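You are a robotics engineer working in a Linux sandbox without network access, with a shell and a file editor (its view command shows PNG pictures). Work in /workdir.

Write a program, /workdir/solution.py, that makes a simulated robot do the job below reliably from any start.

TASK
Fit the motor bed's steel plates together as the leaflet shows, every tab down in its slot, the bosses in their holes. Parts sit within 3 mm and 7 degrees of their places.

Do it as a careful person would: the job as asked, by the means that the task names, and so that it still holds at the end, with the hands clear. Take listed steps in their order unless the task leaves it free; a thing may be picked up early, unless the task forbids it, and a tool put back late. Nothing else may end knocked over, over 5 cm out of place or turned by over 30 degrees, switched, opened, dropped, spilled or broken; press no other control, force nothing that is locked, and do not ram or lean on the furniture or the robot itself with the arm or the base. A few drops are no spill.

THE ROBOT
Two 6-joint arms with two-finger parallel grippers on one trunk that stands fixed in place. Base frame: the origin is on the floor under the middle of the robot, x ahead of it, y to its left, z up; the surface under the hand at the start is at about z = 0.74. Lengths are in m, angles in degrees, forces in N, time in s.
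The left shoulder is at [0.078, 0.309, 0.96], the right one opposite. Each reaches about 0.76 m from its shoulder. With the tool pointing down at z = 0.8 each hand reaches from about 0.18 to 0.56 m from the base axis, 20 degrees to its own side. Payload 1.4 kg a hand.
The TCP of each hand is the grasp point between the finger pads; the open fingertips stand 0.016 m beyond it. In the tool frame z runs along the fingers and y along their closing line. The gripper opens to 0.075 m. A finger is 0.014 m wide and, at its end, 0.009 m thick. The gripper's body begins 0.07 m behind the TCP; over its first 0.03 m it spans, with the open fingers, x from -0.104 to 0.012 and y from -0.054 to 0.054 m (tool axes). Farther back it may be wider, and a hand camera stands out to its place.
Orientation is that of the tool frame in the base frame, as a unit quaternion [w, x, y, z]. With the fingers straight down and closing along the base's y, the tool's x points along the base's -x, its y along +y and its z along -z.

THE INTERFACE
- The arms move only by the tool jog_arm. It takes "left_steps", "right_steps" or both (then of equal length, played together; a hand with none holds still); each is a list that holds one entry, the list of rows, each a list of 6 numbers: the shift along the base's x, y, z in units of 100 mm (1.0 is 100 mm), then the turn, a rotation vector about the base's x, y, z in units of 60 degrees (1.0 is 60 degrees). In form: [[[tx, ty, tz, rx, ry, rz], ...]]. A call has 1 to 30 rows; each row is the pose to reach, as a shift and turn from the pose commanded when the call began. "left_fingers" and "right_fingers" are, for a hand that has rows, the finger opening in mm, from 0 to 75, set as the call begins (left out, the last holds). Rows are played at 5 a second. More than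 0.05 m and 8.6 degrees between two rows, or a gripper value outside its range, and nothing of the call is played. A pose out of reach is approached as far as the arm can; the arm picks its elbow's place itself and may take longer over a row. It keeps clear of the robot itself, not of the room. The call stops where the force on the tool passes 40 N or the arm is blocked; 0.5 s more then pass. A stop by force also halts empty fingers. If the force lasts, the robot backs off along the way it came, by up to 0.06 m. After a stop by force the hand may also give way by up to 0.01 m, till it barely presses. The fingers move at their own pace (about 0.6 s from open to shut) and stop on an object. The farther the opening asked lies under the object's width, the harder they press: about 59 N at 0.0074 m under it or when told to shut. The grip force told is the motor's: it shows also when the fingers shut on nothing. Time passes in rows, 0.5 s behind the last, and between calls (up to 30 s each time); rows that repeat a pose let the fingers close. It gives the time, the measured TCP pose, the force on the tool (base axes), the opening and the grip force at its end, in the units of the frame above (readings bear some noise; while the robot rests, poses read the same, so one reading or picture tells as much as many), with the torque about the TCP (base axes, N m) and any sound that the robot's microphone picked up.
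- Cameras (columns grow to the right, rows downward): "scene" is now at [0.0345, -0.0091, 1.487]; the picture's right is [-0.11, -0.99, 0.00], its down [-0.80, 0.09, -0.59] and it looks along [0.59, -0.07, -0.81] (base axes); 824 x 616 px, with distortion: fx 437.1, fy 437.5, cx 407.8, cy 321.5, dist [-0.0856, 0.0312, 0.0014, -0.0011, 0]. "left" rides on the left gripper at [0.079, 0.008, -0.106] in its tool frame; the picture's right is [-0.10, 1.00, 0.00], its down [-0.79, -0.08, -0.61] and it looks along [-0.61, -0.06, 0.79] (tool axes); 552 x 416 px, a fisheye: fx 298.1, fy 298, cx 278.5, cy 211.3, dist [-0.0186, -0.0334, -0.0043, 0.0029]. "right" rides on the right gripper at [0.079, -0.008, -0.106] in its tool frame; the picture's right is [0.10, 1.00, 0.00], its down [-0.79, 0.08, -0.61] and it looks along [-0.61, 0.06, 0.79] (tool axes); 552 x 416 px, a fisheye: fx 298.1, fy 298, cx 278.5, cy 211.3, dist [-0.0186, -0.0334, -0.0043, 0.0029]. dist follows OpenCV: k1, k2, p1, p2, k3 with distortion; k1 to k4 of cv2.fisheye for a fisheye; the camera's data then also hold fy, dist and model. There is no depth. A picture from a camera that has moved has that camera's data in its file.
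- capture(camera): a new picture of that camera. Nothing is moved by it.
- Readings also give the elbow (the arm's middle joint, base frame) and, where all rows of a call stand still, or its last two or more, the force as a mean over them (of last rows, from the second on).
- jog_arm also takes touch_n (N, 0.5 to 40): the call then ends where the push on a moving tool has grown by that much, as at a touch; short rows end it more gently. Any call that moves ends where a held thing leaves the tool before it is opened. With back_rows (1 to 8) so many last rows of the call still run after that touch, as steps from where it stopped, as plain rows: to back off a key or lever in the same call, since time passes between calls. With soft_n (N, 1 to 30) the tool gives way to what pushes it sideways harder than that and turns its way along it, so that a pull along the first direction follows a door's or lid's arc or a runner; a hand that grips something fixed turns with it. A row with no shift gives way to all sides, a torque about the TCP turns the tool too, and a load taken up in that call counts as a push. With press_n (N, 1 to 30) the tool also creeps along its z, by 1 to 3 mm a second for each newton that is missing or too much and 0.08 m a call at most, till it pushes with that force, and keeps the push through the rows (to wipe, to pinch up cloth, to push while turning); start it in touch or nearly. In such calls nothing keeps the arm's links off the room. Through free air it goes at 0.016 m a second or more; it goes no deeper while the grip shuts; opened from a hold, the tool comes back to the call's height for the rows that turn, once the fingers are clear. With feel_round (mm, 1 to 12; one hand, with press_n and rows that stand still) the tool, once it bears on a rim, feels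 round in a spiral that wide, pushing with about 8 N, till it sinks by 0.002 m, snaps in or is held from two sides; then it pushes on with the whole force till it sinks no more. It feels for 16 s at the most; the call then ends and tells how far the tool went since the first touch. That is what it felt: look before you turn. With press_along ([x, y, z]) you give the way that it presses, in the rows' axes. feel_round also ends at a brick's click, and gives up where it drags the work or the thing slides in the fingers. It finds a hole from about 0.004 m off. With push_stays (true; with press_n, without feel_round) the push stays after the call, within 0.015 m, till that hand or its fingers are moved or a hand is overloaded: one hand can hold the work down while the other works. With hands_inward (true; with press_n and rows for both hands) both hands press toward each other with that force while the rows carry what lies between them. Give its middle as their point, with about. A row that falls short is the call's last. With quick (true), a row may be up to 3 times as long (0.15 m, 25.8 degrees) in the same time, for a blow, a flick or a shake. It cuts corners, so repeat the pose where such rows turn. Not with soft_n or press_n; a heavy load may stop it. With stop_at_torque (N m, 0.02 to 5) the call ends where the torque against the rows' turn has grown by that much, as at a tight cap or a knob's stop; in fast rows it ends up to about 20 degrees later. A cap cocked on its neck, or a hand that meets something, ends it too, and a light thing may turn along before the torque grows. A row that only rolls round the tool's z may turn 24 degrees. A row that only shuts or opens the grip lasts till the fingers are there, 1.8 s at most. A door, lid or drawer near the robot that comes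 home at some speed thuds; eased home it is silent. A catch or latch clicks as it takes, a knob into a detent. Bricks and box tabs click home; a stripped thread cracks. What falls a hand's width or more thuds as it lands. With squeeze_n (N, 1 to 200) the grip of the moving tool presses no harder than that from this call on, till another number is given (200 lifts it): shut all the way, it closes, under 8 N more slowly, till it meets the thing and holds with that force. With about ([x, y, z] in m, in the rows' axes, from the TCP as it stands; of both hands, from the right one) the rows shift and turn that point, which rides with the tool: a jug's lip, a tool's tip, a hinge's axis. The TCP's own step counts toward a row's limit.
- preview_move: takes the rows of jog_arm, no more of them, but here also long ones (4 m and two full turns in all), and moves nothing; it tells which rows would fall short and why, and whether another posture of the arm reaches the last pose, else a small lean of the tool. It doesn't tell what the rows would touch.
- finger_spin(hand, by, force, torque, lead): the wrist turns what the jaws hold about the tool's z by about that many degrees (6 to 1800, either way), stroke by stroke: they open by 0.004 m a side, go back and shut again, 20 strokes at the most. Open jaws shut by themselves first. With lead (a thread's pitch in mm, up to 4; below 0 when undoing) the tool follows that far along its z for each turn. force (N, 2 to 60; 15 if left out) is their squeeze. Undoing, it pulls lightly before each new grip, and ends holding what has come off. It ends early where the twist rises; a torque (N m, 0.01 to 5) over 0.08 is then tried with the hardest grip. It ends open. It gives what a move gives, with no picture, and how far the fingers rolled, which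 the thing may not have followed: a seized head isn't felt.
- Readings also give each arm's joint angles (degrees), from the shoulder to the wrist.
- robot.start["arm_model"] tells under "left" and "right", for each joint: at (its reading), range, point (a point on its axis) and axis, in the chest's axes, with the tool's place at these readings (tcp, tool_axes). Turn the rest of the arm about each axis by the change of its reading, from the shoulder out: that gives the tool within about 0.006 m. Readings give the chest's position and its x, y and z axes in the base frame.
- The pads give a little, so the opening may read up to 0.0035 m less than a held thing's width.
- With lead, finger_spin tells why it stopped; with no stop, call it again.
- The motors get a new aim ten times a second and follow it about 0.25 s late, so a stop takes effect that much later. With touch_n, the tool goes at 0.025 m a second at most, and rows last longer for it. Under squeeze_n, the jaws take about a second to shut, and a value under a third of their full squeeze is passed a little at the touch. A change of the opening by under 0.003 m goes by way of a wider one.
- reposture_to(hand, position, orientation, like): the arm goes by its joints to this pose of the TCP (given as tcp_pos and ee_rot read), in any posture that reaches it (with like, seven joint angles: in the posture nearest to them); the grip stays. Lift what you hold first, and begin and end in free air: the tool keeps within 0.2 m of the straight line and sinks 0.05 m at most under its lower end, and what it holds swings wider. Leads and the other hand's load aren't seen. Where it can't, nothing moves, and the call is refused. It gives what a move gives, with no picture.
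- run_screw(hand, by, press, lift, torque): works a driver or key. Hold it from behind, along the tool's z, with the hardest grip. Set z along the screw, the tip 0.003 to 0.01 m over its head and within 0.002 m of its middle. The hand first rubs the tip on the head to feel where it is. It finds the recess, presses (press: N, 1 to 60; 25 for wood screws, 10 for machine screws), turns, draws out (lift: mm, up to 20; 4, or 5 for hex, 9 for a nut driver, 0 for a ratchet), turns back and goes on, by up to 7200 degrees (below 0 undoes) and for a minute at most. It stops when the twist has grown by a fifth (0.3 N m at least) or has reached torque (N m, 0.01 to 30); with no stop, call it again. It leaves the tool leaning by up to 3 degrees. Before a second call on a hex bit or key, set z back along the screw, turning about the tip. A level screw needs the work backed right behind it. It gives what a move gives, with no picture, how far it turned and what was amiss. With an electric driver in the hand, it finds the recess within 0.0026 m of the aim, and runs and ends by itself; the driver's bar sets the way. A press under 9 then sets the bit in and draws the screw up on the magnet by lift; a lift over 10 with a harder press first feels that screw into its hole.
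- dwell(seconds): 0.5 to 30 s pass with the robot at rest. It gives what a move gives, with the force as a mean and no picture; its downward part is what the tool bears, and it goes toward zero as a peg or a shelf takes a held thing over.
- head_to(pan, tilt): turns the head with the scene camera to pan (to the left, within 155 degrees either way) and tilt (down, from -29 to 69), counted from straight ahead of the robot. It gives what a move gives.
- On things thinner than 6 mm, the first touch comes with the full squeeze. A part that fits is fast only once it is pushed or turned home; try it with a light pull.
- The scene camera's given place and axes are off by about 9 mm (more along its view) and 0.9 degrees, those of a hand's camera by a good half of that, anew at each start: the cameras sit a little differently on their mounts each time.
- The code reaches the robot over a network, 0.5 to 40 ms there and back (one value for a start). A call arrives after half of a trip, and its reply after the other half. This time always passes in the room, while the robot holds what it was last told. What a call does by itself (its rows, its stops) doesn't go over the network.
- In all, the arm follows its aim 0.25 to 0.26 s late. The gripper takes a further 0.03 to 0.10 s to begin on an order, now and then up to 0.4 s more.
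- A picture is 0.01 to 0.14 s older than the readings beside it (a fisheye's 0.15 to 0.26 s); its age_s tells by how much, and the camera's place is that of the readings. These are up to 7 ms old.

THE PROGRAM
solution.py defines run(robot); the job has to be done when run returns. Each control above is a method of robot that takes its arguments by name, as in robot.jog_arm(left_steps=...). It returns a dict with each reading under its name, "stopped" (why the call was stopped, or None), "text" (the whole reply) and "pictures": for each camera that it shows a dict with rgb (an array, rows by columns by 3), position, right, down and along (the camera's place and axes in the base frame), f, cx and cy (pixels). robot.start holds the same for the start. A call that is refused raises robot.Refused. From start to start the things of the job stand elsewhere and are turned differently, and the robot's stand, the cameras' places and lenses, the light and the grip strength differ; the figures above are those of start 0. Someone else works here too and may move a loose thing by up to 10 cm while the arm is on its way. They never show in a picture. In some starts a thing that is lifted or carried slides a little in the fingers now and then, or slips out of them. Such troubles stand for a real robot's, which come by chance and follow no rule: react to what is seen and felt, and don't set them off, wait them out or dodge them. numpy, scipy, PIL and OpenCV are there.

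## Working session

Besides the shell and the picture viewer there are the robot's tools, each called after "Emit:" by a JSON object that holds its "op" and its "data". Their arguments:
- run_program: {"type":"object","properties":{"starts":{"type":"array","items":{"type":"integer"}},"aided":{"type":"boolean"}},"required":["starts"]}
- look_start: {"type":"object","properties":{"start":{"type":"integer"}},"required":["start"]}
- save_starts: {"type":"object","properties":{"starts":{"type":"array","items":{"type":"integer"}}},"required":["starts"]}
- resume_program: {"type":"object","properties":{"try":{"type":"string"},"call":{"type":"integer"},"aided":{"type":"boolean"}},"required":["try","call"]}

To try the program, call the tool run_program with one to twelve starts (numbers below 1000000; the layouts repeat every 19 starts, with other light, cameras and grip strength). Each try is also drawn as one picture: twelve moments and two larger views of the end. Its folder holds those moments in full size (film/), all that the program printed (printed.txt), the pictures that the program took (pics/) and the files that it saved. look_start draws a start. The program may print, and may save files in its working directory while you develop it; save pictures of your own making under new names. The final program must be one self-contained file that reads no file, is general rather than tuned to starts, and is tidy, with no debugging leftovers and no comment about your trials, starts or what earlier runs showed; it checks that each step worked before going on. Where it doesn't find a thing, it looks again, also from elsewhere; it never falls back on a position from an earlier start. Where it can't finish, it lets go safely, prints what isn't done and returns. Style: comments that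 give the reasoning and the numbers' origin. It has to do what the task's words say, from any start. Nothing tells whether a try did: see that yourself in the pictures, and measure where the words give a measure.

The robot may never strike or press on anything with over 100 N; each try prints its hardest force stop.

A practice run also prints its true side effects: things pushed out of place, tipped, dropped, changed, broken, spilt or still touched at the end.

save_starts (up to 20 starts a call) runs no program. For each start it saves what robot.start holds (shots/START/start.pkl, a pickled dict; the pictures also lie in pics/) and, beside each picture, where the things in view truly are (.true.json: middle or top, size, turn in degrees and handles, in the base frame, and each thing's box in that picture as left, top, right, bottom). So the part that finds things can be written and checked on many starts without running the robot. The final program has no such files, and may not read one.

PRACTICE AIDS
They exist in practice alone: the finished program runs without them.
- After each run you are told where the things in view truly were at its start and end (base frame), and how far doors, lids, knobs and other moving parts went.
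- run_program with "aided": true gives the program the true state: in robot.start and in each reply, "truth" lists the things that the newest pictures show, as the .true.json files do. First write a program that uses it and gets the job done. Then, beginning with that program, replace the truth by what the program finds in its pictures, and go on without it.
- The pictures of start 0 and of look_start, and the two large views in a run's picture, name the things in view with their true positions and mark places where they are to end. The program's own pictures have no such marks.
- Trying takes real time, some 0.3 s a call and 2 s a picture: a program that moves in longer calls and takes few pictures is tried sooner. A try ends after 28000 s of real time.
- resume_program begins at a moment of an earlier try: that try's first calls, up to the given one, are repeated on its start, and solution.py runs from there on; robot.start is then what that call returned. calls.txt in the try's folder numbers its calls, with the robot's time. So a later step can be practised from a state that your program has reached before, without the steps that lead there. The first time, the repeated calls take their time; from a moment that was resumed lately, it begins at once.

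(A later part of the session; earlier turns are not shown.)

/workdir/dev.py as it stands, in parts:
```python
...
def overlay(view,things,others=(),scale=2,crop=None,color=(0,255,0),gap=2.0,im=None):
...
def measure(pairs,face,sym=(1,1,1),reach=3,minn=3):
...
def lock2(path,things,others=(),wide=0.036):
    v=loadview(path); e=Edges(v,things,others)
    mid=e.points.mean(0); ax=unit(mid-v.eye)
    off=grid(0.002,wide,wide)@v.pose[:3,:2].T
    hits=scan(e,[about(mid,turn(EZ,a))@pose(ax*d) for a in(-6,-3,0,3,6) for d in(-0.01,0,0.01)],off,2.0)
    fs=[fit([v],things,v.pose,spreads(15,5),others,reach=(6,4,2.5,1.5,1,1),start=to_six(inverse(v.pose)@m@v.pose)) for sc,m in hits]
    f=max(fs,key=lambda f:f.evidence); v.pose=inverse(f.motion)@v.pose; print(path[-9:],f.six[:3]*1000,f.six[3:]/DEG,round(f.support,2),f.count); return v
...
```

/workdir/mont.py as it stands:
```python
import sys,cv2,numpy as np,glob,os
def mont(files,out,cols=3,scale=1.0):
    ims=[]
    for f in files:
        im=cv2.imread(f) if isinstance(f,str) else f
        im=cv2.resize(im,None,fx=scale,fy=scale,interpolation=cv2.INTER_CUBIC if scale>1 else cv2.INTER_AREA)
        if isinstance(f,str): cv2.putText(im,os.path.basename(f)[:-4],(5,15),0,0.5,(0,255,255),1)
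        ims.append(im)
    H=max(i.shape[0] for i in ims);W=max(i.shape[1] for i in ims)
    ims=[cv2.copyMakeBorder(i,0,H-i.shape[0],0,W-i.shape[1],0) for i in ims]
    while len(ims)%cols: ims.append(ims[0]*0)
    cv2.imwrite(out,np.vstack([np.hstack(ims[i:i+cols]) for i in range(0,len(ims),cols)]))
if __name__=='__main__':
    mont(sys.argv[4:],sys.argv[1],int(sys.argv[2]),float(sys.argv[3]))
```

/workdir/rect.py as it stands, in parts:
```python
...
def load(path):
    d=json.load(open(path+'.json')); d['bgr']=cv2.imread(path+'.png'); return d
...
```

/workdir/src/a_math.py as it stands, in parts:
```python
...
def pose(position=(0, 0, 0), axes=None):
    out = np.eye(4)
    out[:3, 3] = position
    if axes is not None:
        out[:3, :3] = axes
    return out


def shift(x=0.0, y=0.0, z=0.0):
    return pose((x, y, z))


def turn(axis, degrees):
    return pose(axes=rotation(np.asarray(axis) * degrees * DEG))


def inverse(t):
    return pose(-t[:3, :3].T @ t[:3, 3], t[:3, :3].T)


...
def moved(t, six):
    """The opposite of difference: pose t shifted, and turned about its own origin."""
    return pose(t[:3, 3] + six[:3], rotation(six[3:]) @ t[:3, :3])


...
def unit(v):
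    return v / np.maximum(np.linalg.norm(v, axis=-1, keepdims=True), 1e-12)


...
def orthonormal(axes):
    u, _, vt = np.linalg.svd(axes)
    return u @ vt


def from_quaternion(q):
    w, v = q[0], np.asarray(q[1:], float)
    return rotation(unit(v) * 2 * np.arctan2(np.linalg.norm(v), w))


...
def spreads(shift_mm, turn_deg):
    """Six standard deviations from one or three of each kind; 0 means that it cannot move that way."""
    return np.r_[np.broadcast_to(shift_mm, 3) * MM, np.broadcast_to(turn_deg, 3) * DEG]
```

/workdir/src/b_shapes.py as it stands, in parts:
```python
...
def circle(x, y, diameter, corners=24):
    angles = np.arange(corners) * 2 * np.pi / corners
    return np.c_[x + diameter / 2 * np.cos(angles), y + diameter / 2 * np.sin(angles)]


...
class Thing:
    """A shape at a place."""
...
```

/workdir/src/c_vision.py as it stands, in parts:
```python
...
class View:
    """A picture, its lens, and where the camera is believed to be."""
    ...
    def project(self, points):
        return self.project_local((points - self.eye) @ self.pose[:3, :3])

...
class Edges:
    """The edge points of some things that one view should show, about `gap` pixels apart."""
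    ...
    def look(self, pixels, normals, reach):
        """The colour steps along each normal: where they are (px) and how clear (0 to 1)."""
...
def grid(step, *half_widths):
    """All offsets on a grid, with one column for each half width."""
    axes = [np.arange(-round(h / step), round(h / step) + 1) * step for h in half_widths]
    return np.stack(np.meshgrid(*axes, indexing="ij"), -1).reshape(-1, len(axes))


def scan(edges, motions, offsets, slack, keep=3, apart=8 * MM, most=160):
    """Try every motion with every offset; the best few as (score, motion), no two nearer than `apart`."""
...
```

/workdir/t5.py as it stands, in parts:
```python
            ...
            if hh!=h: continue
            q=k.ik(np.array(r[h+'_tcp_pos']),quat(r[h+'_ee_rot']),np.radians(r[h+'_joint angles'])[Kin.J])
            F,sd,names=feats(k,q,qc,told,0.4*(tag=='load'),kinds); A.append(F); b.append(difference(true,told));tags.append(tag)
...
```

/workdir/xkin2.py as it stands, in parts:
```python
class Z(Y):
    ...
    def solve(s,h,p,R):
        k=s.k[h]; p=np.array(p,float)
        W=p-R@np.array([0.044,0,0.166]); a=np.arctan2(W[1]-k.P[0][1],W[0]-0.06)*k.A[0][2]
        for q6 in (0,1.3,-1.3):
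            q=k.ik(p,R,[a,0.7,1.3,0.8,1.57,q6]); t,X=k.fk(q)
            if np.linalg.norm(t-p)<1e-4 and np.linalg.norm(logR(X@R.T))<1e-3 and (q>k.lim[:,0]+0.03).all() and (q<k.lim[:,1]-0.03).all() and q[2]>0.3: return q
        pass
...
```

View /workdir/v/a.png

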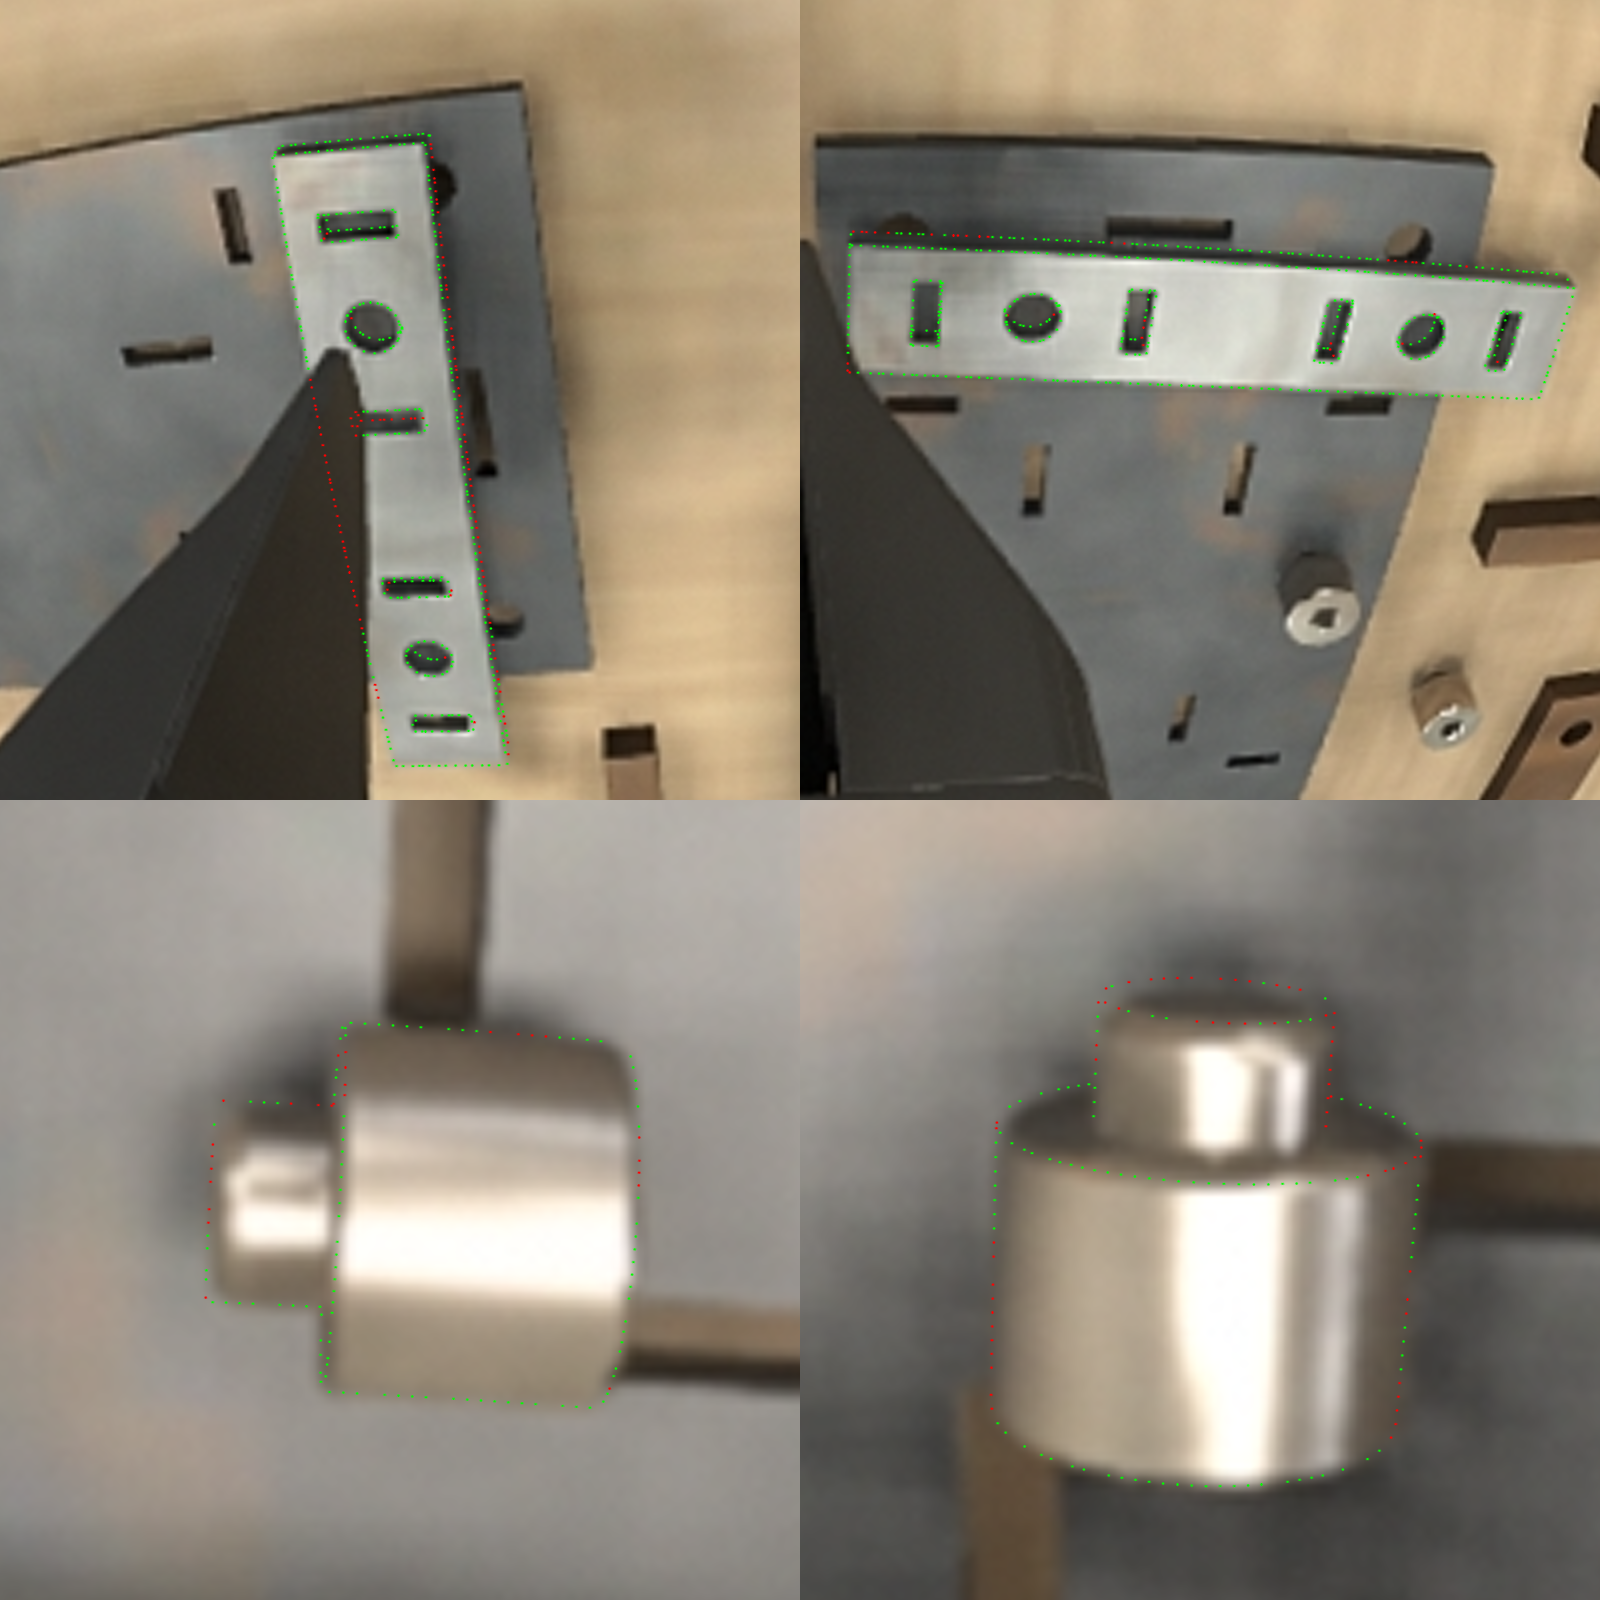

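```bash
cd /workdir; cat > t7.py <<'E'
exec(open('dev.py').read())
sole=Thing(SOLE,shift(0.425,-0.035,0.748))
B='runs/007_start0/pics/'
blk=Thing(BLOCK,shift(0.615,-0.185,0.74)); rest=Thing(REST,shift(0.595,0.055,0.74))
ims=[]
v=lock2(B+'184_right',[blk],wide=0.02); ims.append(overlay(v,[blk],scale=2,crop=(40,0,440,200))); measure([(v,blk,[])],EZ,minn=5)
v=lock2(B+'186_right',[rest],wide=0.02); ims.append(overlay(v,[rest],scale=2,crop=(100,0,500,200)))
v=lock2(B+'148_left',[rest],wide=0.03); ims.append(overlay(v,[rest],scale=4,crop=(352,130,552,280)));measure([(v,rest,[])],EZ,minn=5)
ss=Thing(SHORT_STAND,shift(0.5355,0.271,0.74)@turn(EZ,-3))
v=lock2(B+'160_left',[ss],wide=0.03); ims.append(overlay(v,[ss],scale=4,crop=(300,180,500,330)));measure([(v,ss,[])],EZ,minn=5)
mont(ims,'v/a.png',2)
E
python3 t7.py; P=runs/007_start0/pics; python3 mont.py v/b.png 4 0.7 $P/004_right.png $P/006_right.png $P/008_right.png $P/011_right.png $P/015_left.png $P/017_left.png $P/077_left.png $P/079_left.png $P/081_left.png $P/085_left.png $P/089_right.png $P/091_right.png
```

```text
184_right [-1.19  3.63 -0.18] [-0.58  0.69 -2.82] 0.82 466
   [0.0, 100.0, 0.0] [0.0, 1.0, 0.0] 0.28 80
   [0.9, 19.1, 0.0] [-0.1, 1.0, 0.0] 0.31 8
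   [0.9, 32.9, 0.0] [-0.1, -1.0, 0.0] -0.03 8
   [0.9, 71.1, 0.0] [-0.1, 1.0, 0.0] 0.63 8
   [0.9, 84.9, 0.0] [-0.1, -1.0, 0.0] -0.22 8
   [2.7, 19.6, 0.0] [-0.4, 0.9, 0.0] 0.25 8
   [2.7, 32.4, 0.0] [-0.4, -0.9, 0.0] -0.03 8
   [2.7, 71.6, 0.0] [-0.4, 0.9, 0.0] 0.47 7
   [2.7, 84.4, 0.0] [-0.4, -0.9, 0.0] -0.14 8
   [4.2, 20.5, 0.0] [-0.6, 0.8, 0.0] 0.29 8
   [4.2, 31.5, 0.0] [-0.6, -0.8, 0.0] -0.00 8
   [4.2, 72.5, 0.0] [-0.6, 0.8, 0.0] 0.60 8
   [4.2, 83.5, 0.0] [-0.6, -0.8, 0.0] 0.00 7
   [5.5, 21.8, 0.0] [-0.8, 0.6, 0.0] 0.27 8
   [5.5, 30.2, 0.0] [-0.8, -0.6, 0.0] 0.06 8
   [5.5, 73.8, 0.0] [-0.8, 0.6, 0.0] 0.42 8
   [5.5, 82.2, 0.0] [-0.8, -0.6, 0.0] 0.08 8
   [6.4, 23.3, 0.0] [-0.9, 0.4, 0.0] 0.27 8
   [6.4, 28.7, 0.0] [-0.9, -0.4, 0.0] 0.21 8
   [6.4, 75.3, 0.0] [-0.9, 0.4, 0.0] 0.33 8
   [6.4, 80.7, 0.0] [-0.9, -0.4, 0.0] 0.17 8
   [6.9, 25.1, 0.0] [-1.0, 0.1, 0.0] 0.14 8
   [6.9, 26.9, 0.0] [-1.0, -0.1, 0.0] 0.23 8
   [6.9, 77.1, 0.0] [-1.0, 0.1, 0.0] 0.33 8
   [6.9, 78.9, 0.0] [-1.0, -0.1, 0.0] 0.23 8
   [20.0, 0.0, 0.0] [1.0, 0.0, 0.0] -0.05 400
186_right [6.34 7.32 0.3 ] [-0.56 -0.23 -3.45] 0.66 432
/148_left [-15.47   3.39  12.74] [-1.75  4.32  4.02] 0.54 252
   [0.0, 57.0, 0.0] [0.0, -1.0, 0.0] 0.06 68
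   [0.0, 71.0, 0.0] [0.0, 1.0, 0.0] 0.40 47
   [58.0, 64.0, 0.0] [1.0, 0.0, 0.0] -0.02 8
/160_left [-11.61  -2.46  14.86] [-3.29 -0.54  0.07] 0.5 808
   [0.0, 14.0, 0.0] [0.0, -1.0, 0.0] 0.19 59
   [0.0, 22.0, 0.0] [0.0, 1.0, 0.0] 0.07 56
   [0.0, 30.0, 0.0] [0.0, -1.0, 0.0] 0.15 61
   [0.0, 38.0, 0.0] [0.0, 1.0, 0.0] 0.55 68
   [0.0, 66.0, 0.0] [0.0, -1.0, 0.0] 0.12 65
   [0.0, 74.0, 0.0] [0.0, 1.0, 0.0] -0.27 47
   [0.0, 82.0, 0.0] [0.0, -1.0, 0.0] 0.47 47
   [0.0, 90.0, 0.0] [0.0, 1.0, 0.0] 1.25 20
   [0.0, 98.0, 0.0] [0.0, 1.0, 0.0] 3.02 38
   [85.0, 0.0, 0.0] [1.0, 0.0, 0.0] 0.88 91
   [85.0, 18.0, 0.0] [1.0, 0.0, 0.0] 1.03 10
   [85.0, 34.0, 0.0] [1.0, 0.0, 0.0] 1.29 10
   [85.0, 70.0, 0.0] [1.0, 0.0, 0.0] 0.80 5
   [85.0, 86.0, 0.0] [1.0, 0.0, 0.0] 1.32 5
```

View /workdir/v/a.png

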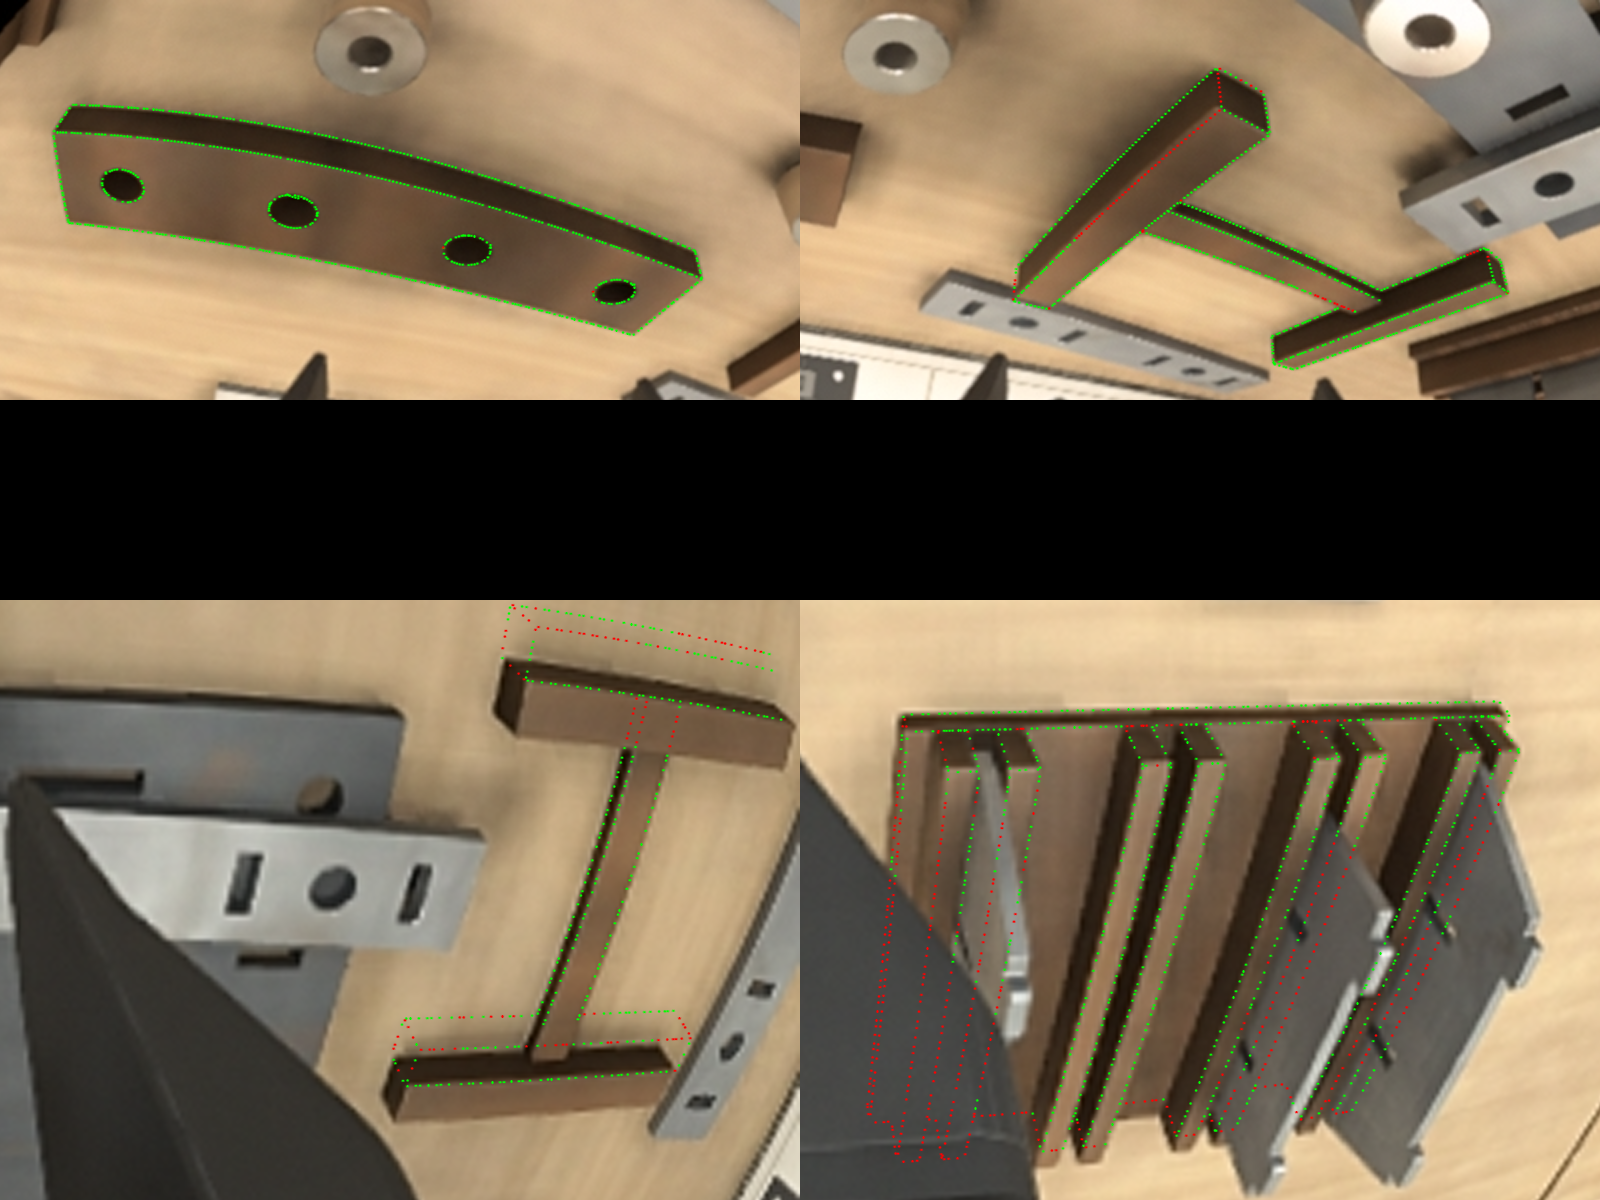

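View /workdir/v/b.png

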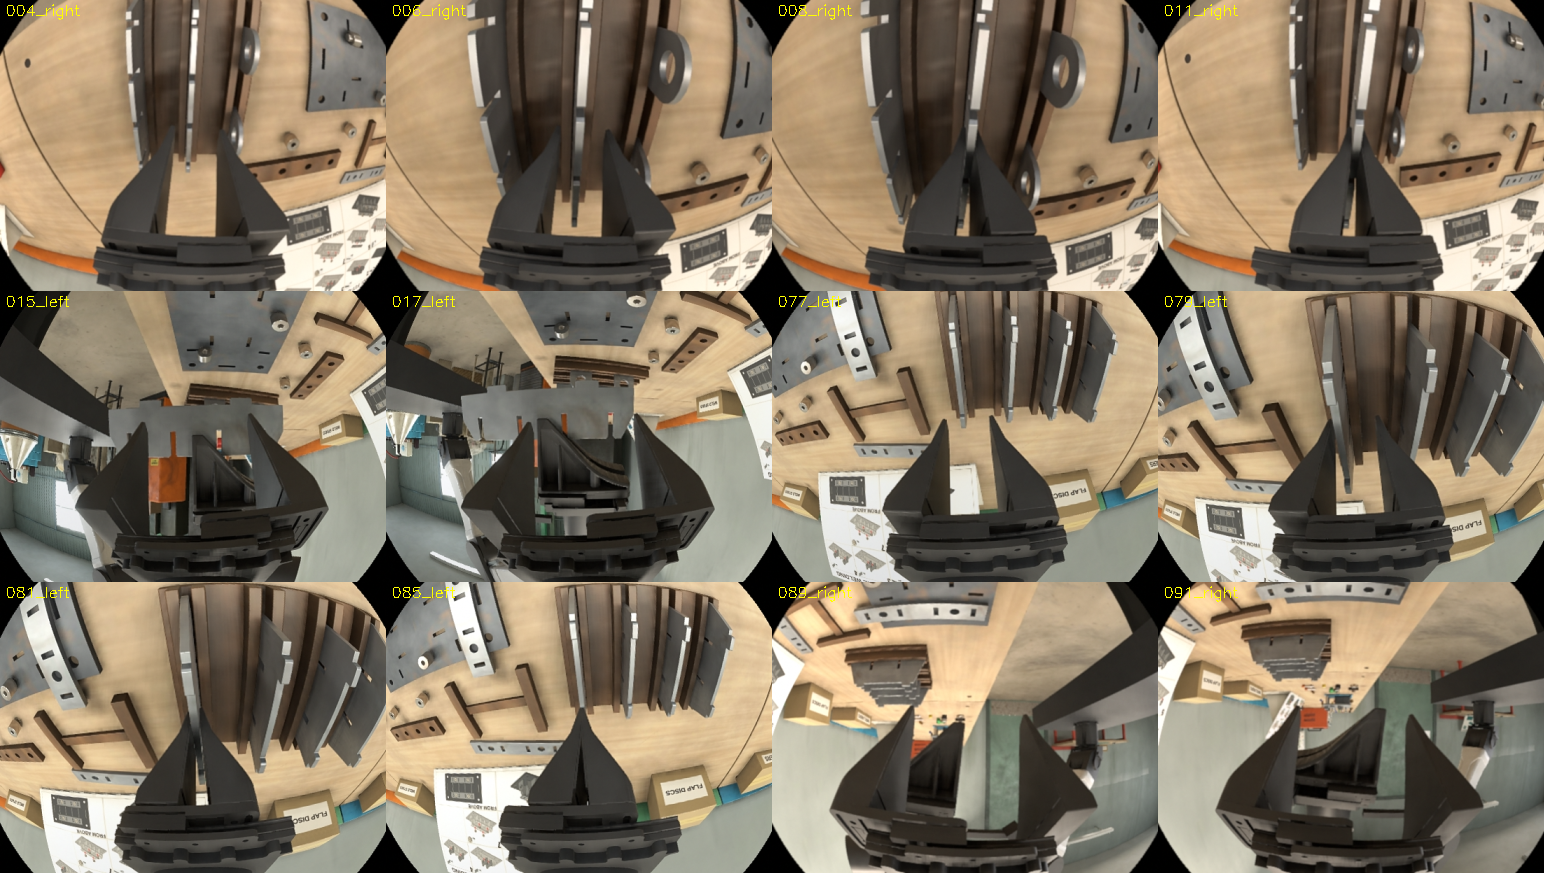

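```bash
cd /workdir; cat > t8.py <<'E'
exec(open('dev.py').read())
out,T,am=pickle.load(open('runs/009_start3/out.pkl','rb'))
ims=[]
for tag,h,r,pic,qc in out:
    if tag in('f75','f15') and h=='right':
        im=pic['rgb'][...,::-1].astype(np.float32)
        im=(255*(im/255)**0.5).astype(np.uint8)
        x0,y0=60,160
        im=cv2.resize(im[y0:416,x0:500],None,fx=3.6,fy=3.6,interpolation=cv2.INTER_CUBIC)
        for x in range(60,500,20): cv2.putText(im,str(x),(int((x-x0+.5)*3.6)-10,12),0,0.4,(0,0,255)); cv2.line(im,(int((x-x0+.5)*3.6),14),(int((x-x0+.5)*3.6),22),(0,0,255))
        for y in range(180,416,20): cv2.putText(im,str(y),(0,int((y-y0+.5)*3.6)+4),0,0.4,(0,0,255))
        ims.append(im); print(tag,r['right_gripper_width'],{k:v for k,v in pic.items() if k!='rgb'})
        print((inverse(pose(r[h+'_tcp_pos'],from_quaternion(r[h+'_ee_rot'])))@View(pic).told).round(4).tolist())
cv2.imwrite('v/a.png',np.vstack(ims))
E
python3 t8.py
```

```text
f75 0.0752 {'position': array([ 0.2 , -0.31,  0.99]), 'right': array([-0.1 ,  0.99, -0.01]), 'down': array([0.68, 0.08, 0.73]), 'along': array([ 0.73,  0.07, -0.68]), 'f': 298.1, 'cx': 278.5, 'cy': 211.3, 'fy': 298.0, 'dist': array([-0.02, -0.03, -0.  ,  0.  ]), 'model': 'fisheye', 'age_s': 0.231}
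[[0.0981, -0.7861, -0.6103, 0.0795], [0.9952, 0.0768, 0.0611, -0.0077], [-0.0011, -0.6133, 0.7898, -0.1071], [0.0, 0.0, 0.0, 1.0]]
f15 0.0148 {'position': array([ 0.2 , -0.31,  0.99]), 'right': array([-0.1 ,  1.  , -0.01]), 'down': array([0.68, 0.08, 0.73]), 'along': array([ 0.73,  0.06, -0.68]), 'f': 298.1, 'cx': 278.5, 'cy': 211.3, 'fy': 298.0, 'dist': array([-0.02, -0.03, -0.  ,  0.  ]), 'model': 'fisheye', 'age_s': 0.223}
[[0.0981, -0.7861, -0.6102, 0.0796], [0.9952, 0.0769, 0.061, -0.008], [-0.001, -0.6133, 0.7899, -0.1073], [0.0, 0.0, 0.0, 1.0]]
```

View /workdir/v/a.png

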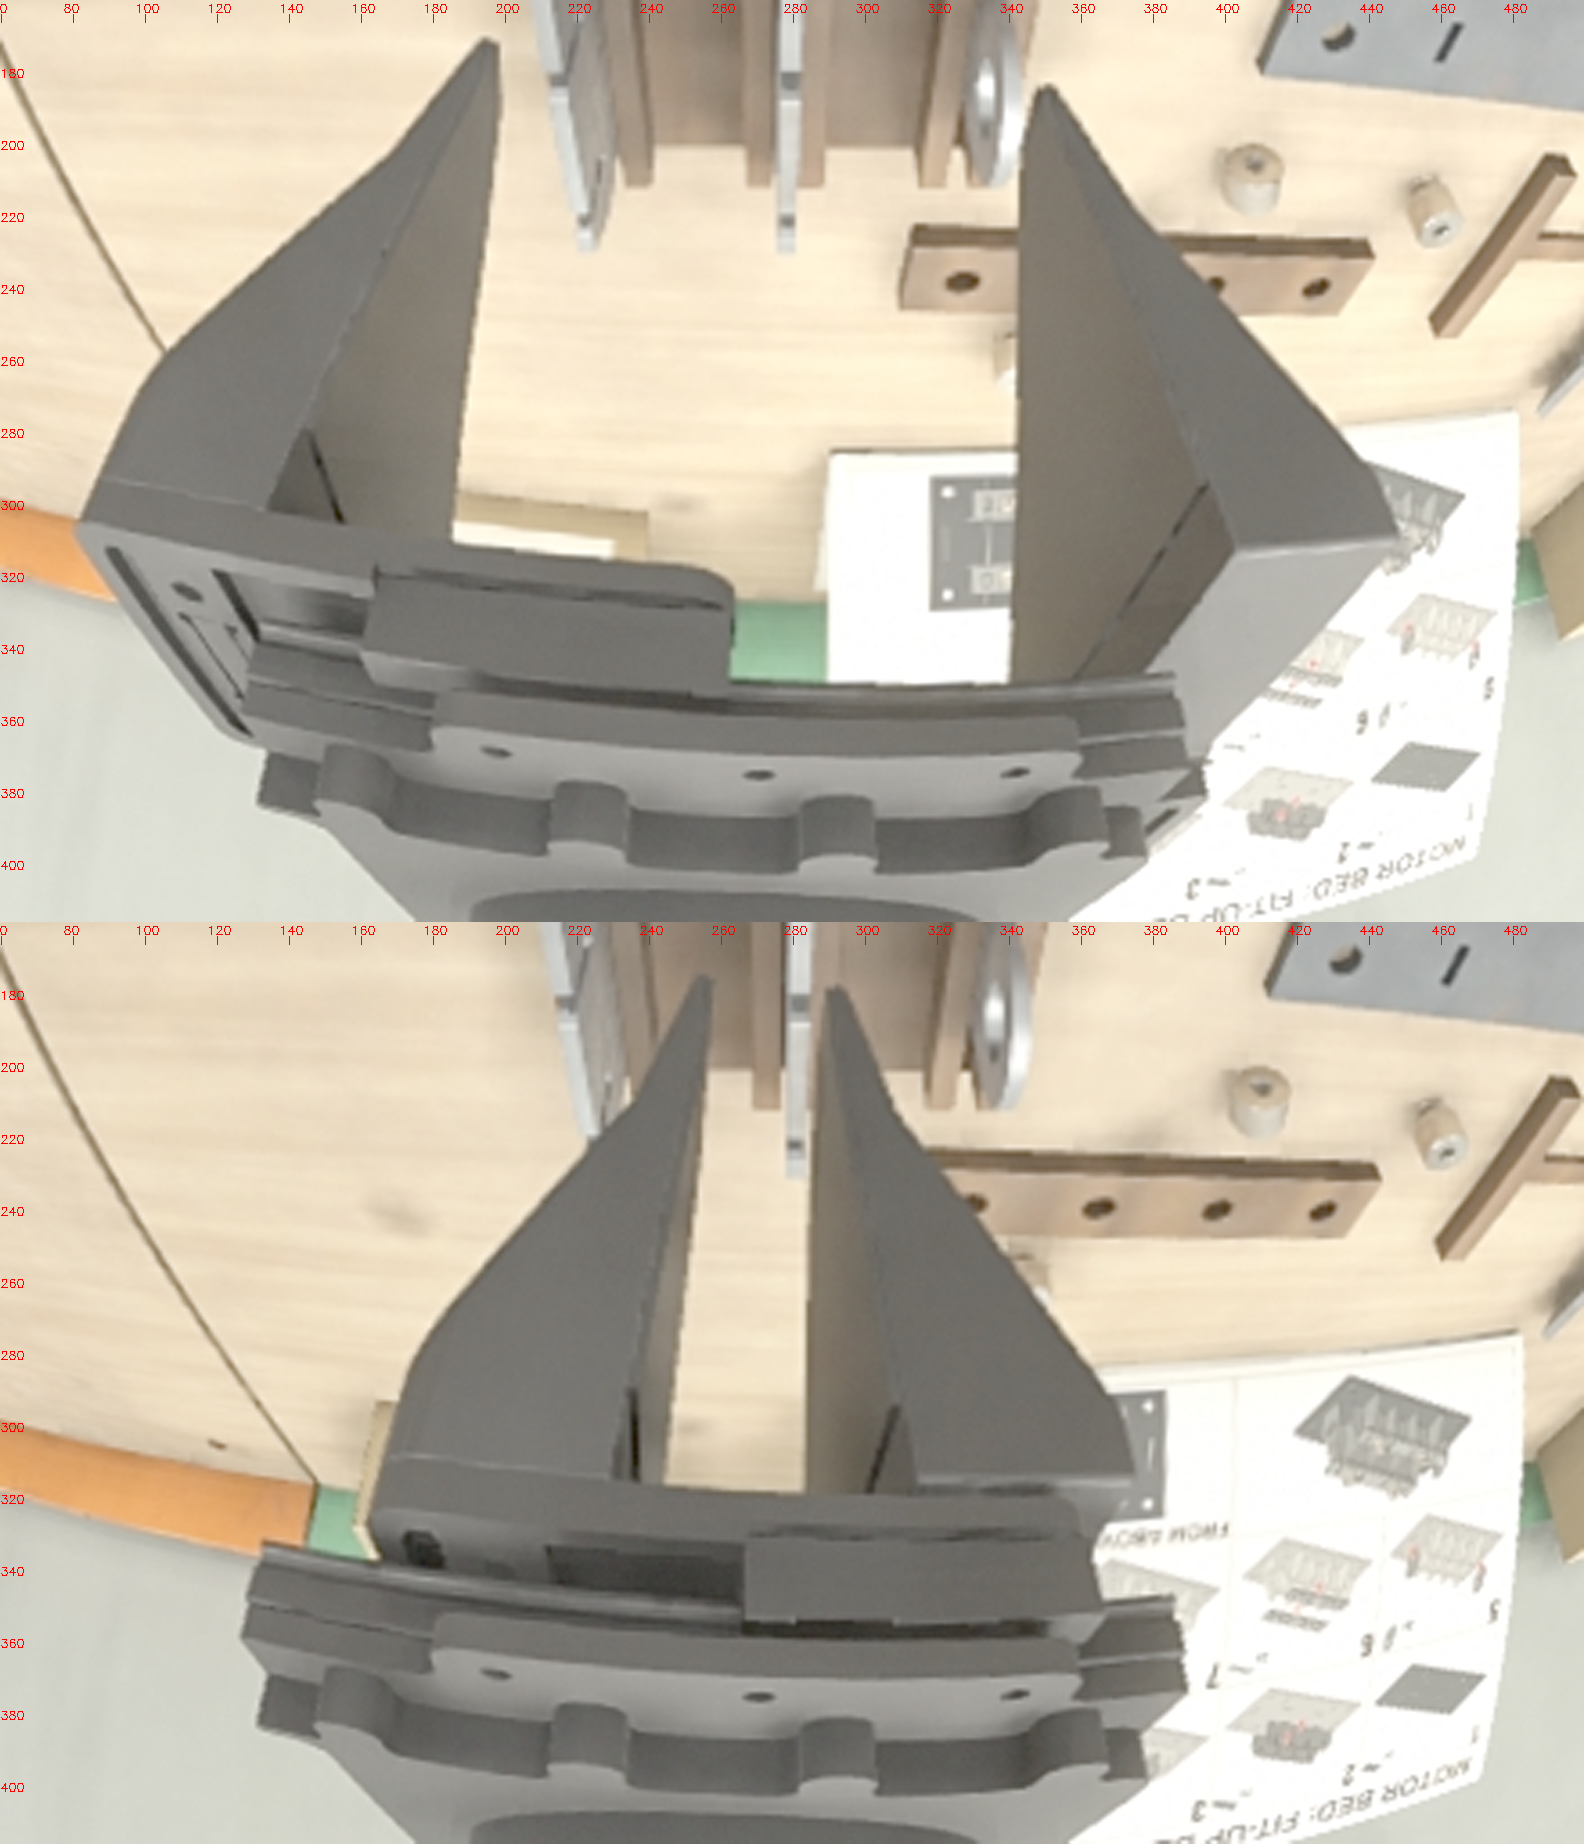

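```bash
cd /workdir; cat > t8.py <<'E'
exec(open('dev.py').read())
from scipy.ndimage import label
res=[]
for s in (0,3,9):
  out,T,am=pickle.load(open(f'runs/009_start{s}/out.pkl','rb'))
  for hand in HANDS:
    data={}
    for tag,h,r,pic,qc in out:
        if tag in('f75','f55','f35','f15') and h==hand:
            v=View(pic); M=inverse(pose(r[h+'_tcp_pos'],from_quaternion(r[h+'_ee_rot'])))@v.told; v.pose=M
            w=r[h+'_gripper_width']
            # resample along epipolar planes
            al=np.arange(28,80,0.25)*DEG; sl=np.arange(-1.0,1.0,0.001)
            d=np.stack([-np.sin(al)[:,None]+0*sl,sl+0*al[:,None],np.cos(al)[:,None]+0*sl],-1)
            px=v.project(v.eye+d).astype(np.float32)
            g=cv2.remap(v.rgb.astype(np.float32).max(2),px,None,cv2.INTER_LINEAR)
            data[w]=(g,M)
    res.append((s,hand,data))
im=np.vstack([np.hstack([data[w][0][:,200:1800] for w in sorted(data)[::3]]) for s,h,data in res])
cv2.imwrite('v/a.png',cv2.resize(255*(im/255)**0.6,None,fx=0.5,fy=1))
pickle.dump(res,open('v/fing.pkl','wb'))
for s,h,data in res: print(s,h,np.mean([m for g,m in data.values()],0)[:3].round(4).tolist())
E
python3 t8.py
```

```text
0 left [[-0.0987, -0.787, -0.609, 0.0785], [0.9951, -0.0781, -0.0604, 0.0078], [0.0, -0.612, 0.7909, -0.1061]]
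0 right [[0.0971, -0.7871, -0.6091, 0.0793], [0.9953, 0.0765, 0.0598, -0.0081], [-0.0004, -0.612, 0.7908, -0.1069]]
3 left [[-0.0978, -0.7864, -0.6099, 0.0801], [0.9952, -0.0781, -0.0589, 0.0066], [-0.0013, -0.6127, 0.7903, -0.1067]]
3 right [[0.098, -0.7861, -0.6103, 0.0796], [0.9952, 0.0771, 0.0605, -0.0079], [-0.0006, -0.6133, 0.7899, -0.1072]]
9 left [[-0.0991, -0.7873, -0.6085, 0.0802], [0.9951, -0.0797, -0.059, 0.0064], [-0.0021, -0.6114, 0.7914, -0.1064]]
9 right [[0.0955, -0.7872, -0.6093, 0.0795], [0.9954, 0.0742, 0.0602, -0.008], [-0.0022, -0.6122, 0.7907, -0.1073]][ WARN:0@4.427] global loadsave.cpp:1063 imwrite_ Unsupported depth image for selected encoder is fallbacked to CV_8U.
```

View /workdir/v/a.png

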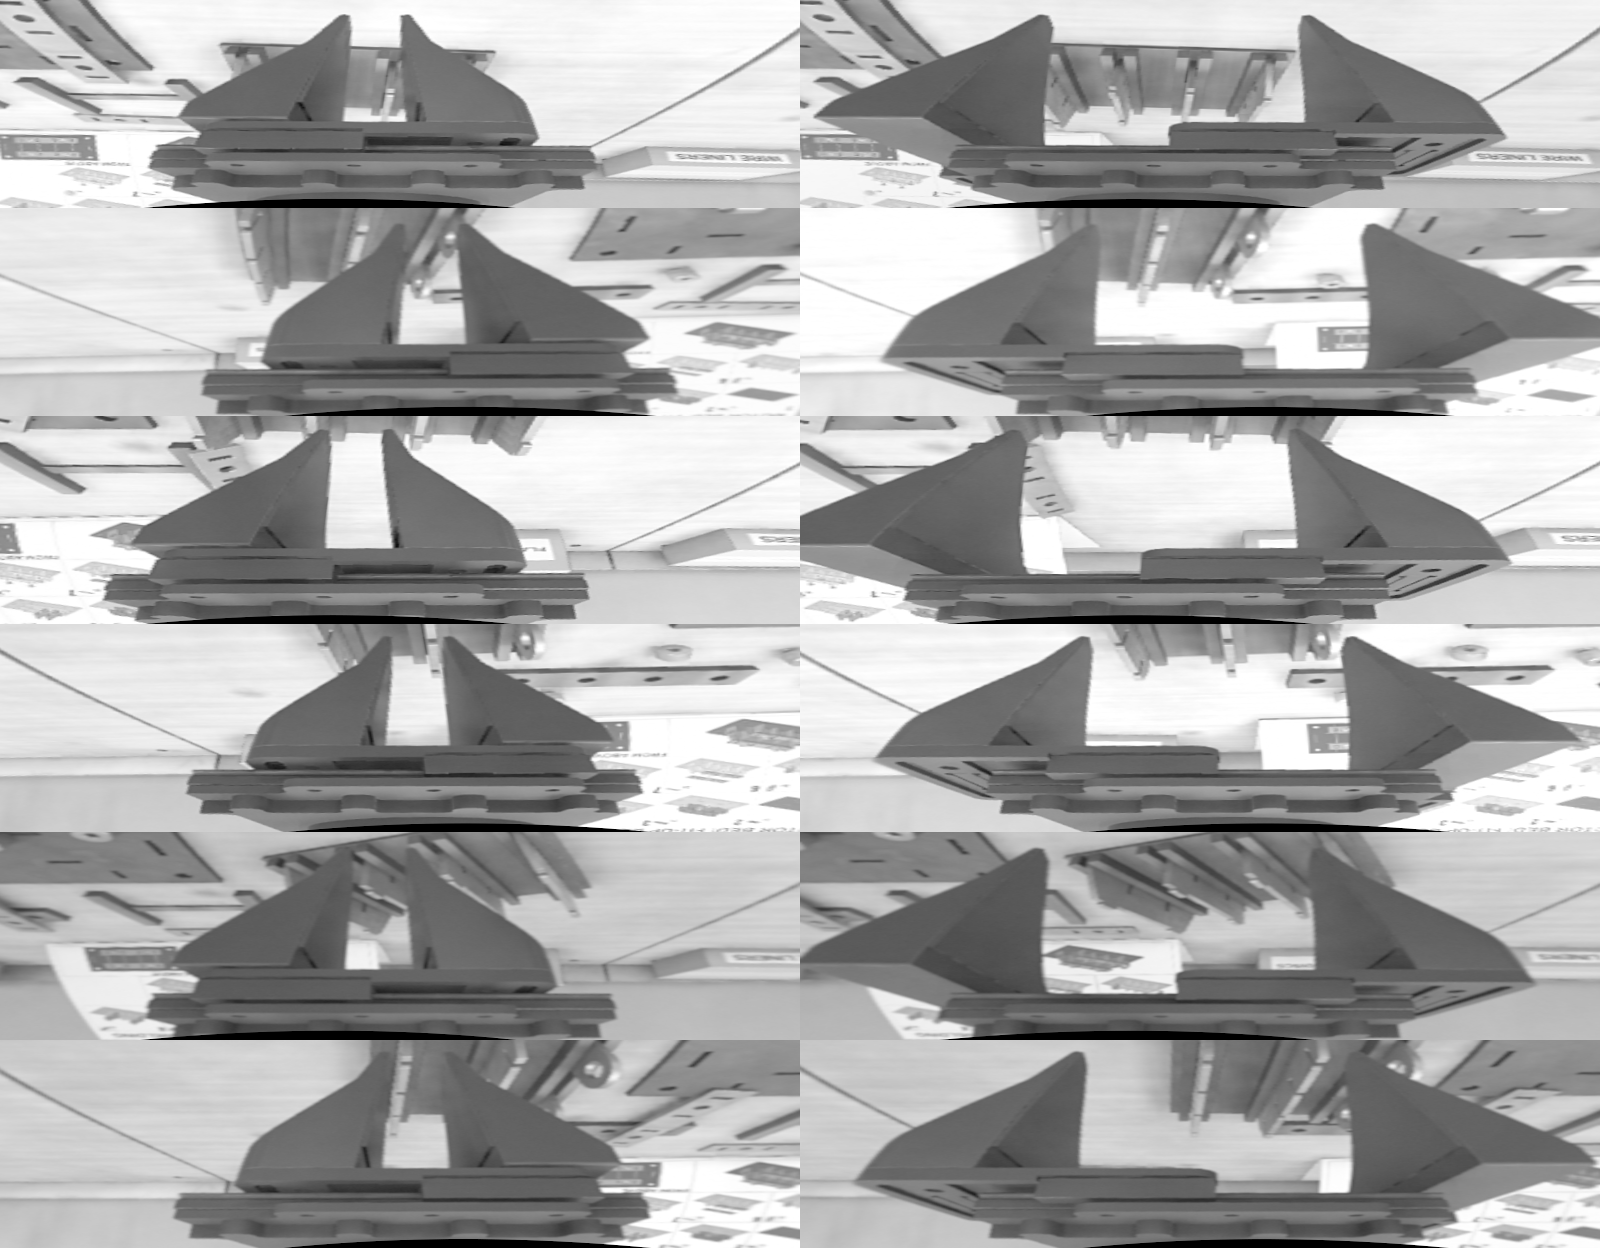

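```bash
cd /workdir; cat > t8.py <<'E'
exec(open('dev.py').read())
from scipy.optimize import least_squares
def nominal(hand):
    s=1 if hand=='left' else -1
    return pose([0.0795,s*0.0077,-0.1066],orthonormal(np.array([[-s*0.0977,-0.787,-0.6092],[0.9952,-s*0.0773,-s*0.0598],[0,-0.612,0.7908]])))
sets=[]
for s in (0,3,9):
  out,T,am=pickle.load(open(f'runs/009_start{s}/out.pkl','rb'))
  for hand in HANDS:
    sets.append((hand,[(View(pic),r[h+'_gripper_width']) for tag,h,r,pic,qc in out if tag in('f75','f55','f35','f15') and h==hand]))
for s in range(19):
  st=pickle.load(open(f'shots/{s}/start.pkl','rb'))
  for hand in HANDS:
    if s not in(0,3,9): sets.append((hand,[(View(st['pictures'][hand]),st[hand+'_gripper_width'])]))
ZO=np.array([16,13,0,-12,-20,-35,-50,-56,-62.]); ZI=np.array([16,13,5,-5,-15,-25,-35,-45.])
def model(p):
    xf=p[0]+p[1]*(16-ZO)/78; yo=p[2:11]; xb=p[11:19]; z0=p[19]
    O=np.c_[xf,yo,ZO+z0]; I=np.c_[xb,0*xb,ZI+z0]; Tp=np.array([[xf[0],0.3,16+z0],[xf[0],yo[0]-0.3,16+z0]])
    return O,I,Tp
def pts(p,w,hand):
    P=[];Tn=[]
    for sg in(1,-1):
        for k,L in enumerate(model(p)):
            for i,(a,b) in enumerate(zip(L,L[1:])):
                if k==1 and i==0: continue
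                n=[[2,8,8,6,12,14,6,6],[0,5,6,7,7,7,5],[3]][k][i]
                t=(np.arange(n)+.5)/n; Q=a+t[:,None]*(b-a); P.append((Q*MM+[0,w/2,0])*[1,sg,1]); Tn.append(np.tile(unit(b-a)*[1,sg,1],(n,1))*(1 if k!=1 else 1))
    return np.vstack(P),np.vstack(Tn)
p=np.array([3,4,2.2,2.8,4.7,6.5,8,14,20.5,22,23,-2,-3,-6,-10,-16,-23,-32,-44,0.])
mounts=np.zeros((len(sets),6))
def draw(v,p,w,hand,m):
    v.pose=moved(nominal(hand),m); P,Tn=pts(p,w,hand); px=v.project(P); al=unit(v.project(P+1e-4*Tn)-px); return px,np.c_[-al[:,1],al[:,0]]
E_=Edges.__new__(Edges)
# coarse search of mounts
for i,(hand,vs) in enumerate(sets):
    v,w=vs[0]; v.pose=nominal(hand); E_.view=v; E_.points,E_.tangents=pts(p,w,hand)
    hit=scan(E_,[np.eye(4)],grid(0.001,0.012,0.012,0.012),2.0,keep=1)[0]; mounts[i,:3]=-hit[1][:3,3]
for it,reach in enumerate((6,5,4,3,2,2,1.5,1.5,1.5,1.5)):
    H=np.zeros((20+6*len(sets),)*2); g=np.zeros(len(H)); sup=[]
    for i,(hand,vs) in enumerate(sets):
        for v,w in vs:
            px,n=draw(v,p,w,hand,mounts[i]); E_.view=v; wh,c=E_.look(px,n,np.ceil(2*reach)); W=c*np.exp(-.5*(wh/reach)**2); k=W.argmax(1); r=wh[np.arange(len(k)),k]; wt=W.max(1)/(1+(r/(0.4*reach))**2)
            J=np.zeros((len(px),26))
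            for j in range(20): d=np.zeros(20); d[j]=.01; J[:,j]=np.sum((draw(v,p+d,w,hand,mounts[i])[0]-px)*n,1)/.01
            for j in range(6): d=np.zeros(6); d[j]=1e-5; J[:,20+j]=np.sum((draw(v,p,w,hand,mounts[i]+d)[0]-px)*n,1)/1e-5
            ix=np.r_[0:20,20+6*i:26+6*i]; H[np.ix_(ix,ix)]+=J.T*wt@J/0.7**2; g[ix]+=J.T@(wt*r)/0.7**2; sup.append((wt>0.5).mean())
    sd=np.r_[[3]*19,0.01,np.tile(spreads(3,0.35),len(sets))]; H+=np.diag(sd**-2.); g[20:]-=mounts.ravel()/sd[20:]**2
    d=np.linalg.solve(H,g); p+=d[:20]; mounts+=d[20:].reshape(-1,6)
print(np.array(sup)); print([m.round(1).tolist() for m in model(p)])
M=mounts*np.r_[[1000]*3,[1/DEG]*3]; print(M[:6],M.mean(0),M.std(0),np.abs(M).max(0))
ims=[]
for i in (0,1,2,7,12,20):
    hand,vs=sets[i]; v,w=vs[0]; px,n=draw(v,p,w,hand,mounts[i]); im=cv2.resize(v.rgb[...,::-1],None,fx=2,fy=2)
    for q in px: cv2.circle(im,tuple(int(x*8) for x in (q+.5)*2-.5),6,(0,255,0),-1,cv2.LINE_AA,3)
    ims.append(im[300:700,120:1000])
mont(ims,'v/a.png',2)
E
time python3 t8.py
```

```text
[0.82 0.77 0.69 0.53 0.77 0.72 0.55 0.5  0.68 0.78 0.75 0.55 0.86 0.76 0.66 0.5  0.78 0.73 0.37 0.47 0.78 0.61 0.58 0.46 0.75 0.74 0.79 0.68 0.76 0.84 0.78 0.83 0.7  0.87 0.57 0.83 0.79 0.82 0.84
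 0.78 0.73 0.75 0.78 0.82 0.72 0.84 0.76 0.79 0.78 0.85 0.65 0.89 0.7  0.71 0.71 0.75]
[[[5.9, 2.7, 16.0], [5.9, 3.5, 13.0], [6.1, 5.6, 0.0], [6.3, 7.7, -12.0], [6.4, 11.0, -20.0], [6.6, 17.0, -35.0], [6.8, 23.0, -50.0], [6.8, 24.6, -56.0], [6.9, 24.3, -62.0]], [[-2.0, -0.0, 16.0], [-6.5, -0.0, 13.0], [-14.1, -0.0, 5.0], [-21.2, -0.0, -5.0], [-27.5, -0.0, -15.0], [-34.0, -0.0, -25.0], [-41.1, -0.0, -35.0], [-48.3, -0.0, -45.0]], [[5.9, 0.3, 16.0], [5.9, 2.4, 16.0]]]
[[ 2.33  0.74 -4.89  0.43  0.84  0.11]
 [-0.12 -2.18  3.95 -0.54  0.16  0.05]
 [-2.2   5.06  3.08 -0.23  0.27  0.54]
 [ 1.26  1.29 -3.63 -0.49  0.27 -0.31]
 [ 0.96 -0.88  4.52  0.11 -0.29  0.23]
 [-1.4   1.79  1.76 -0.52 -0.01 -0.25]] [ 0.    0.76  0.09 -0.11  0.   -0.01] [3.64 2.97 5.06 0.3  0.27 0.23] [10.22  7.05 20.06  0.91  0.84  0.54]
real	1m1.825s
user	0m57.479s
sys	0m4.226s
```

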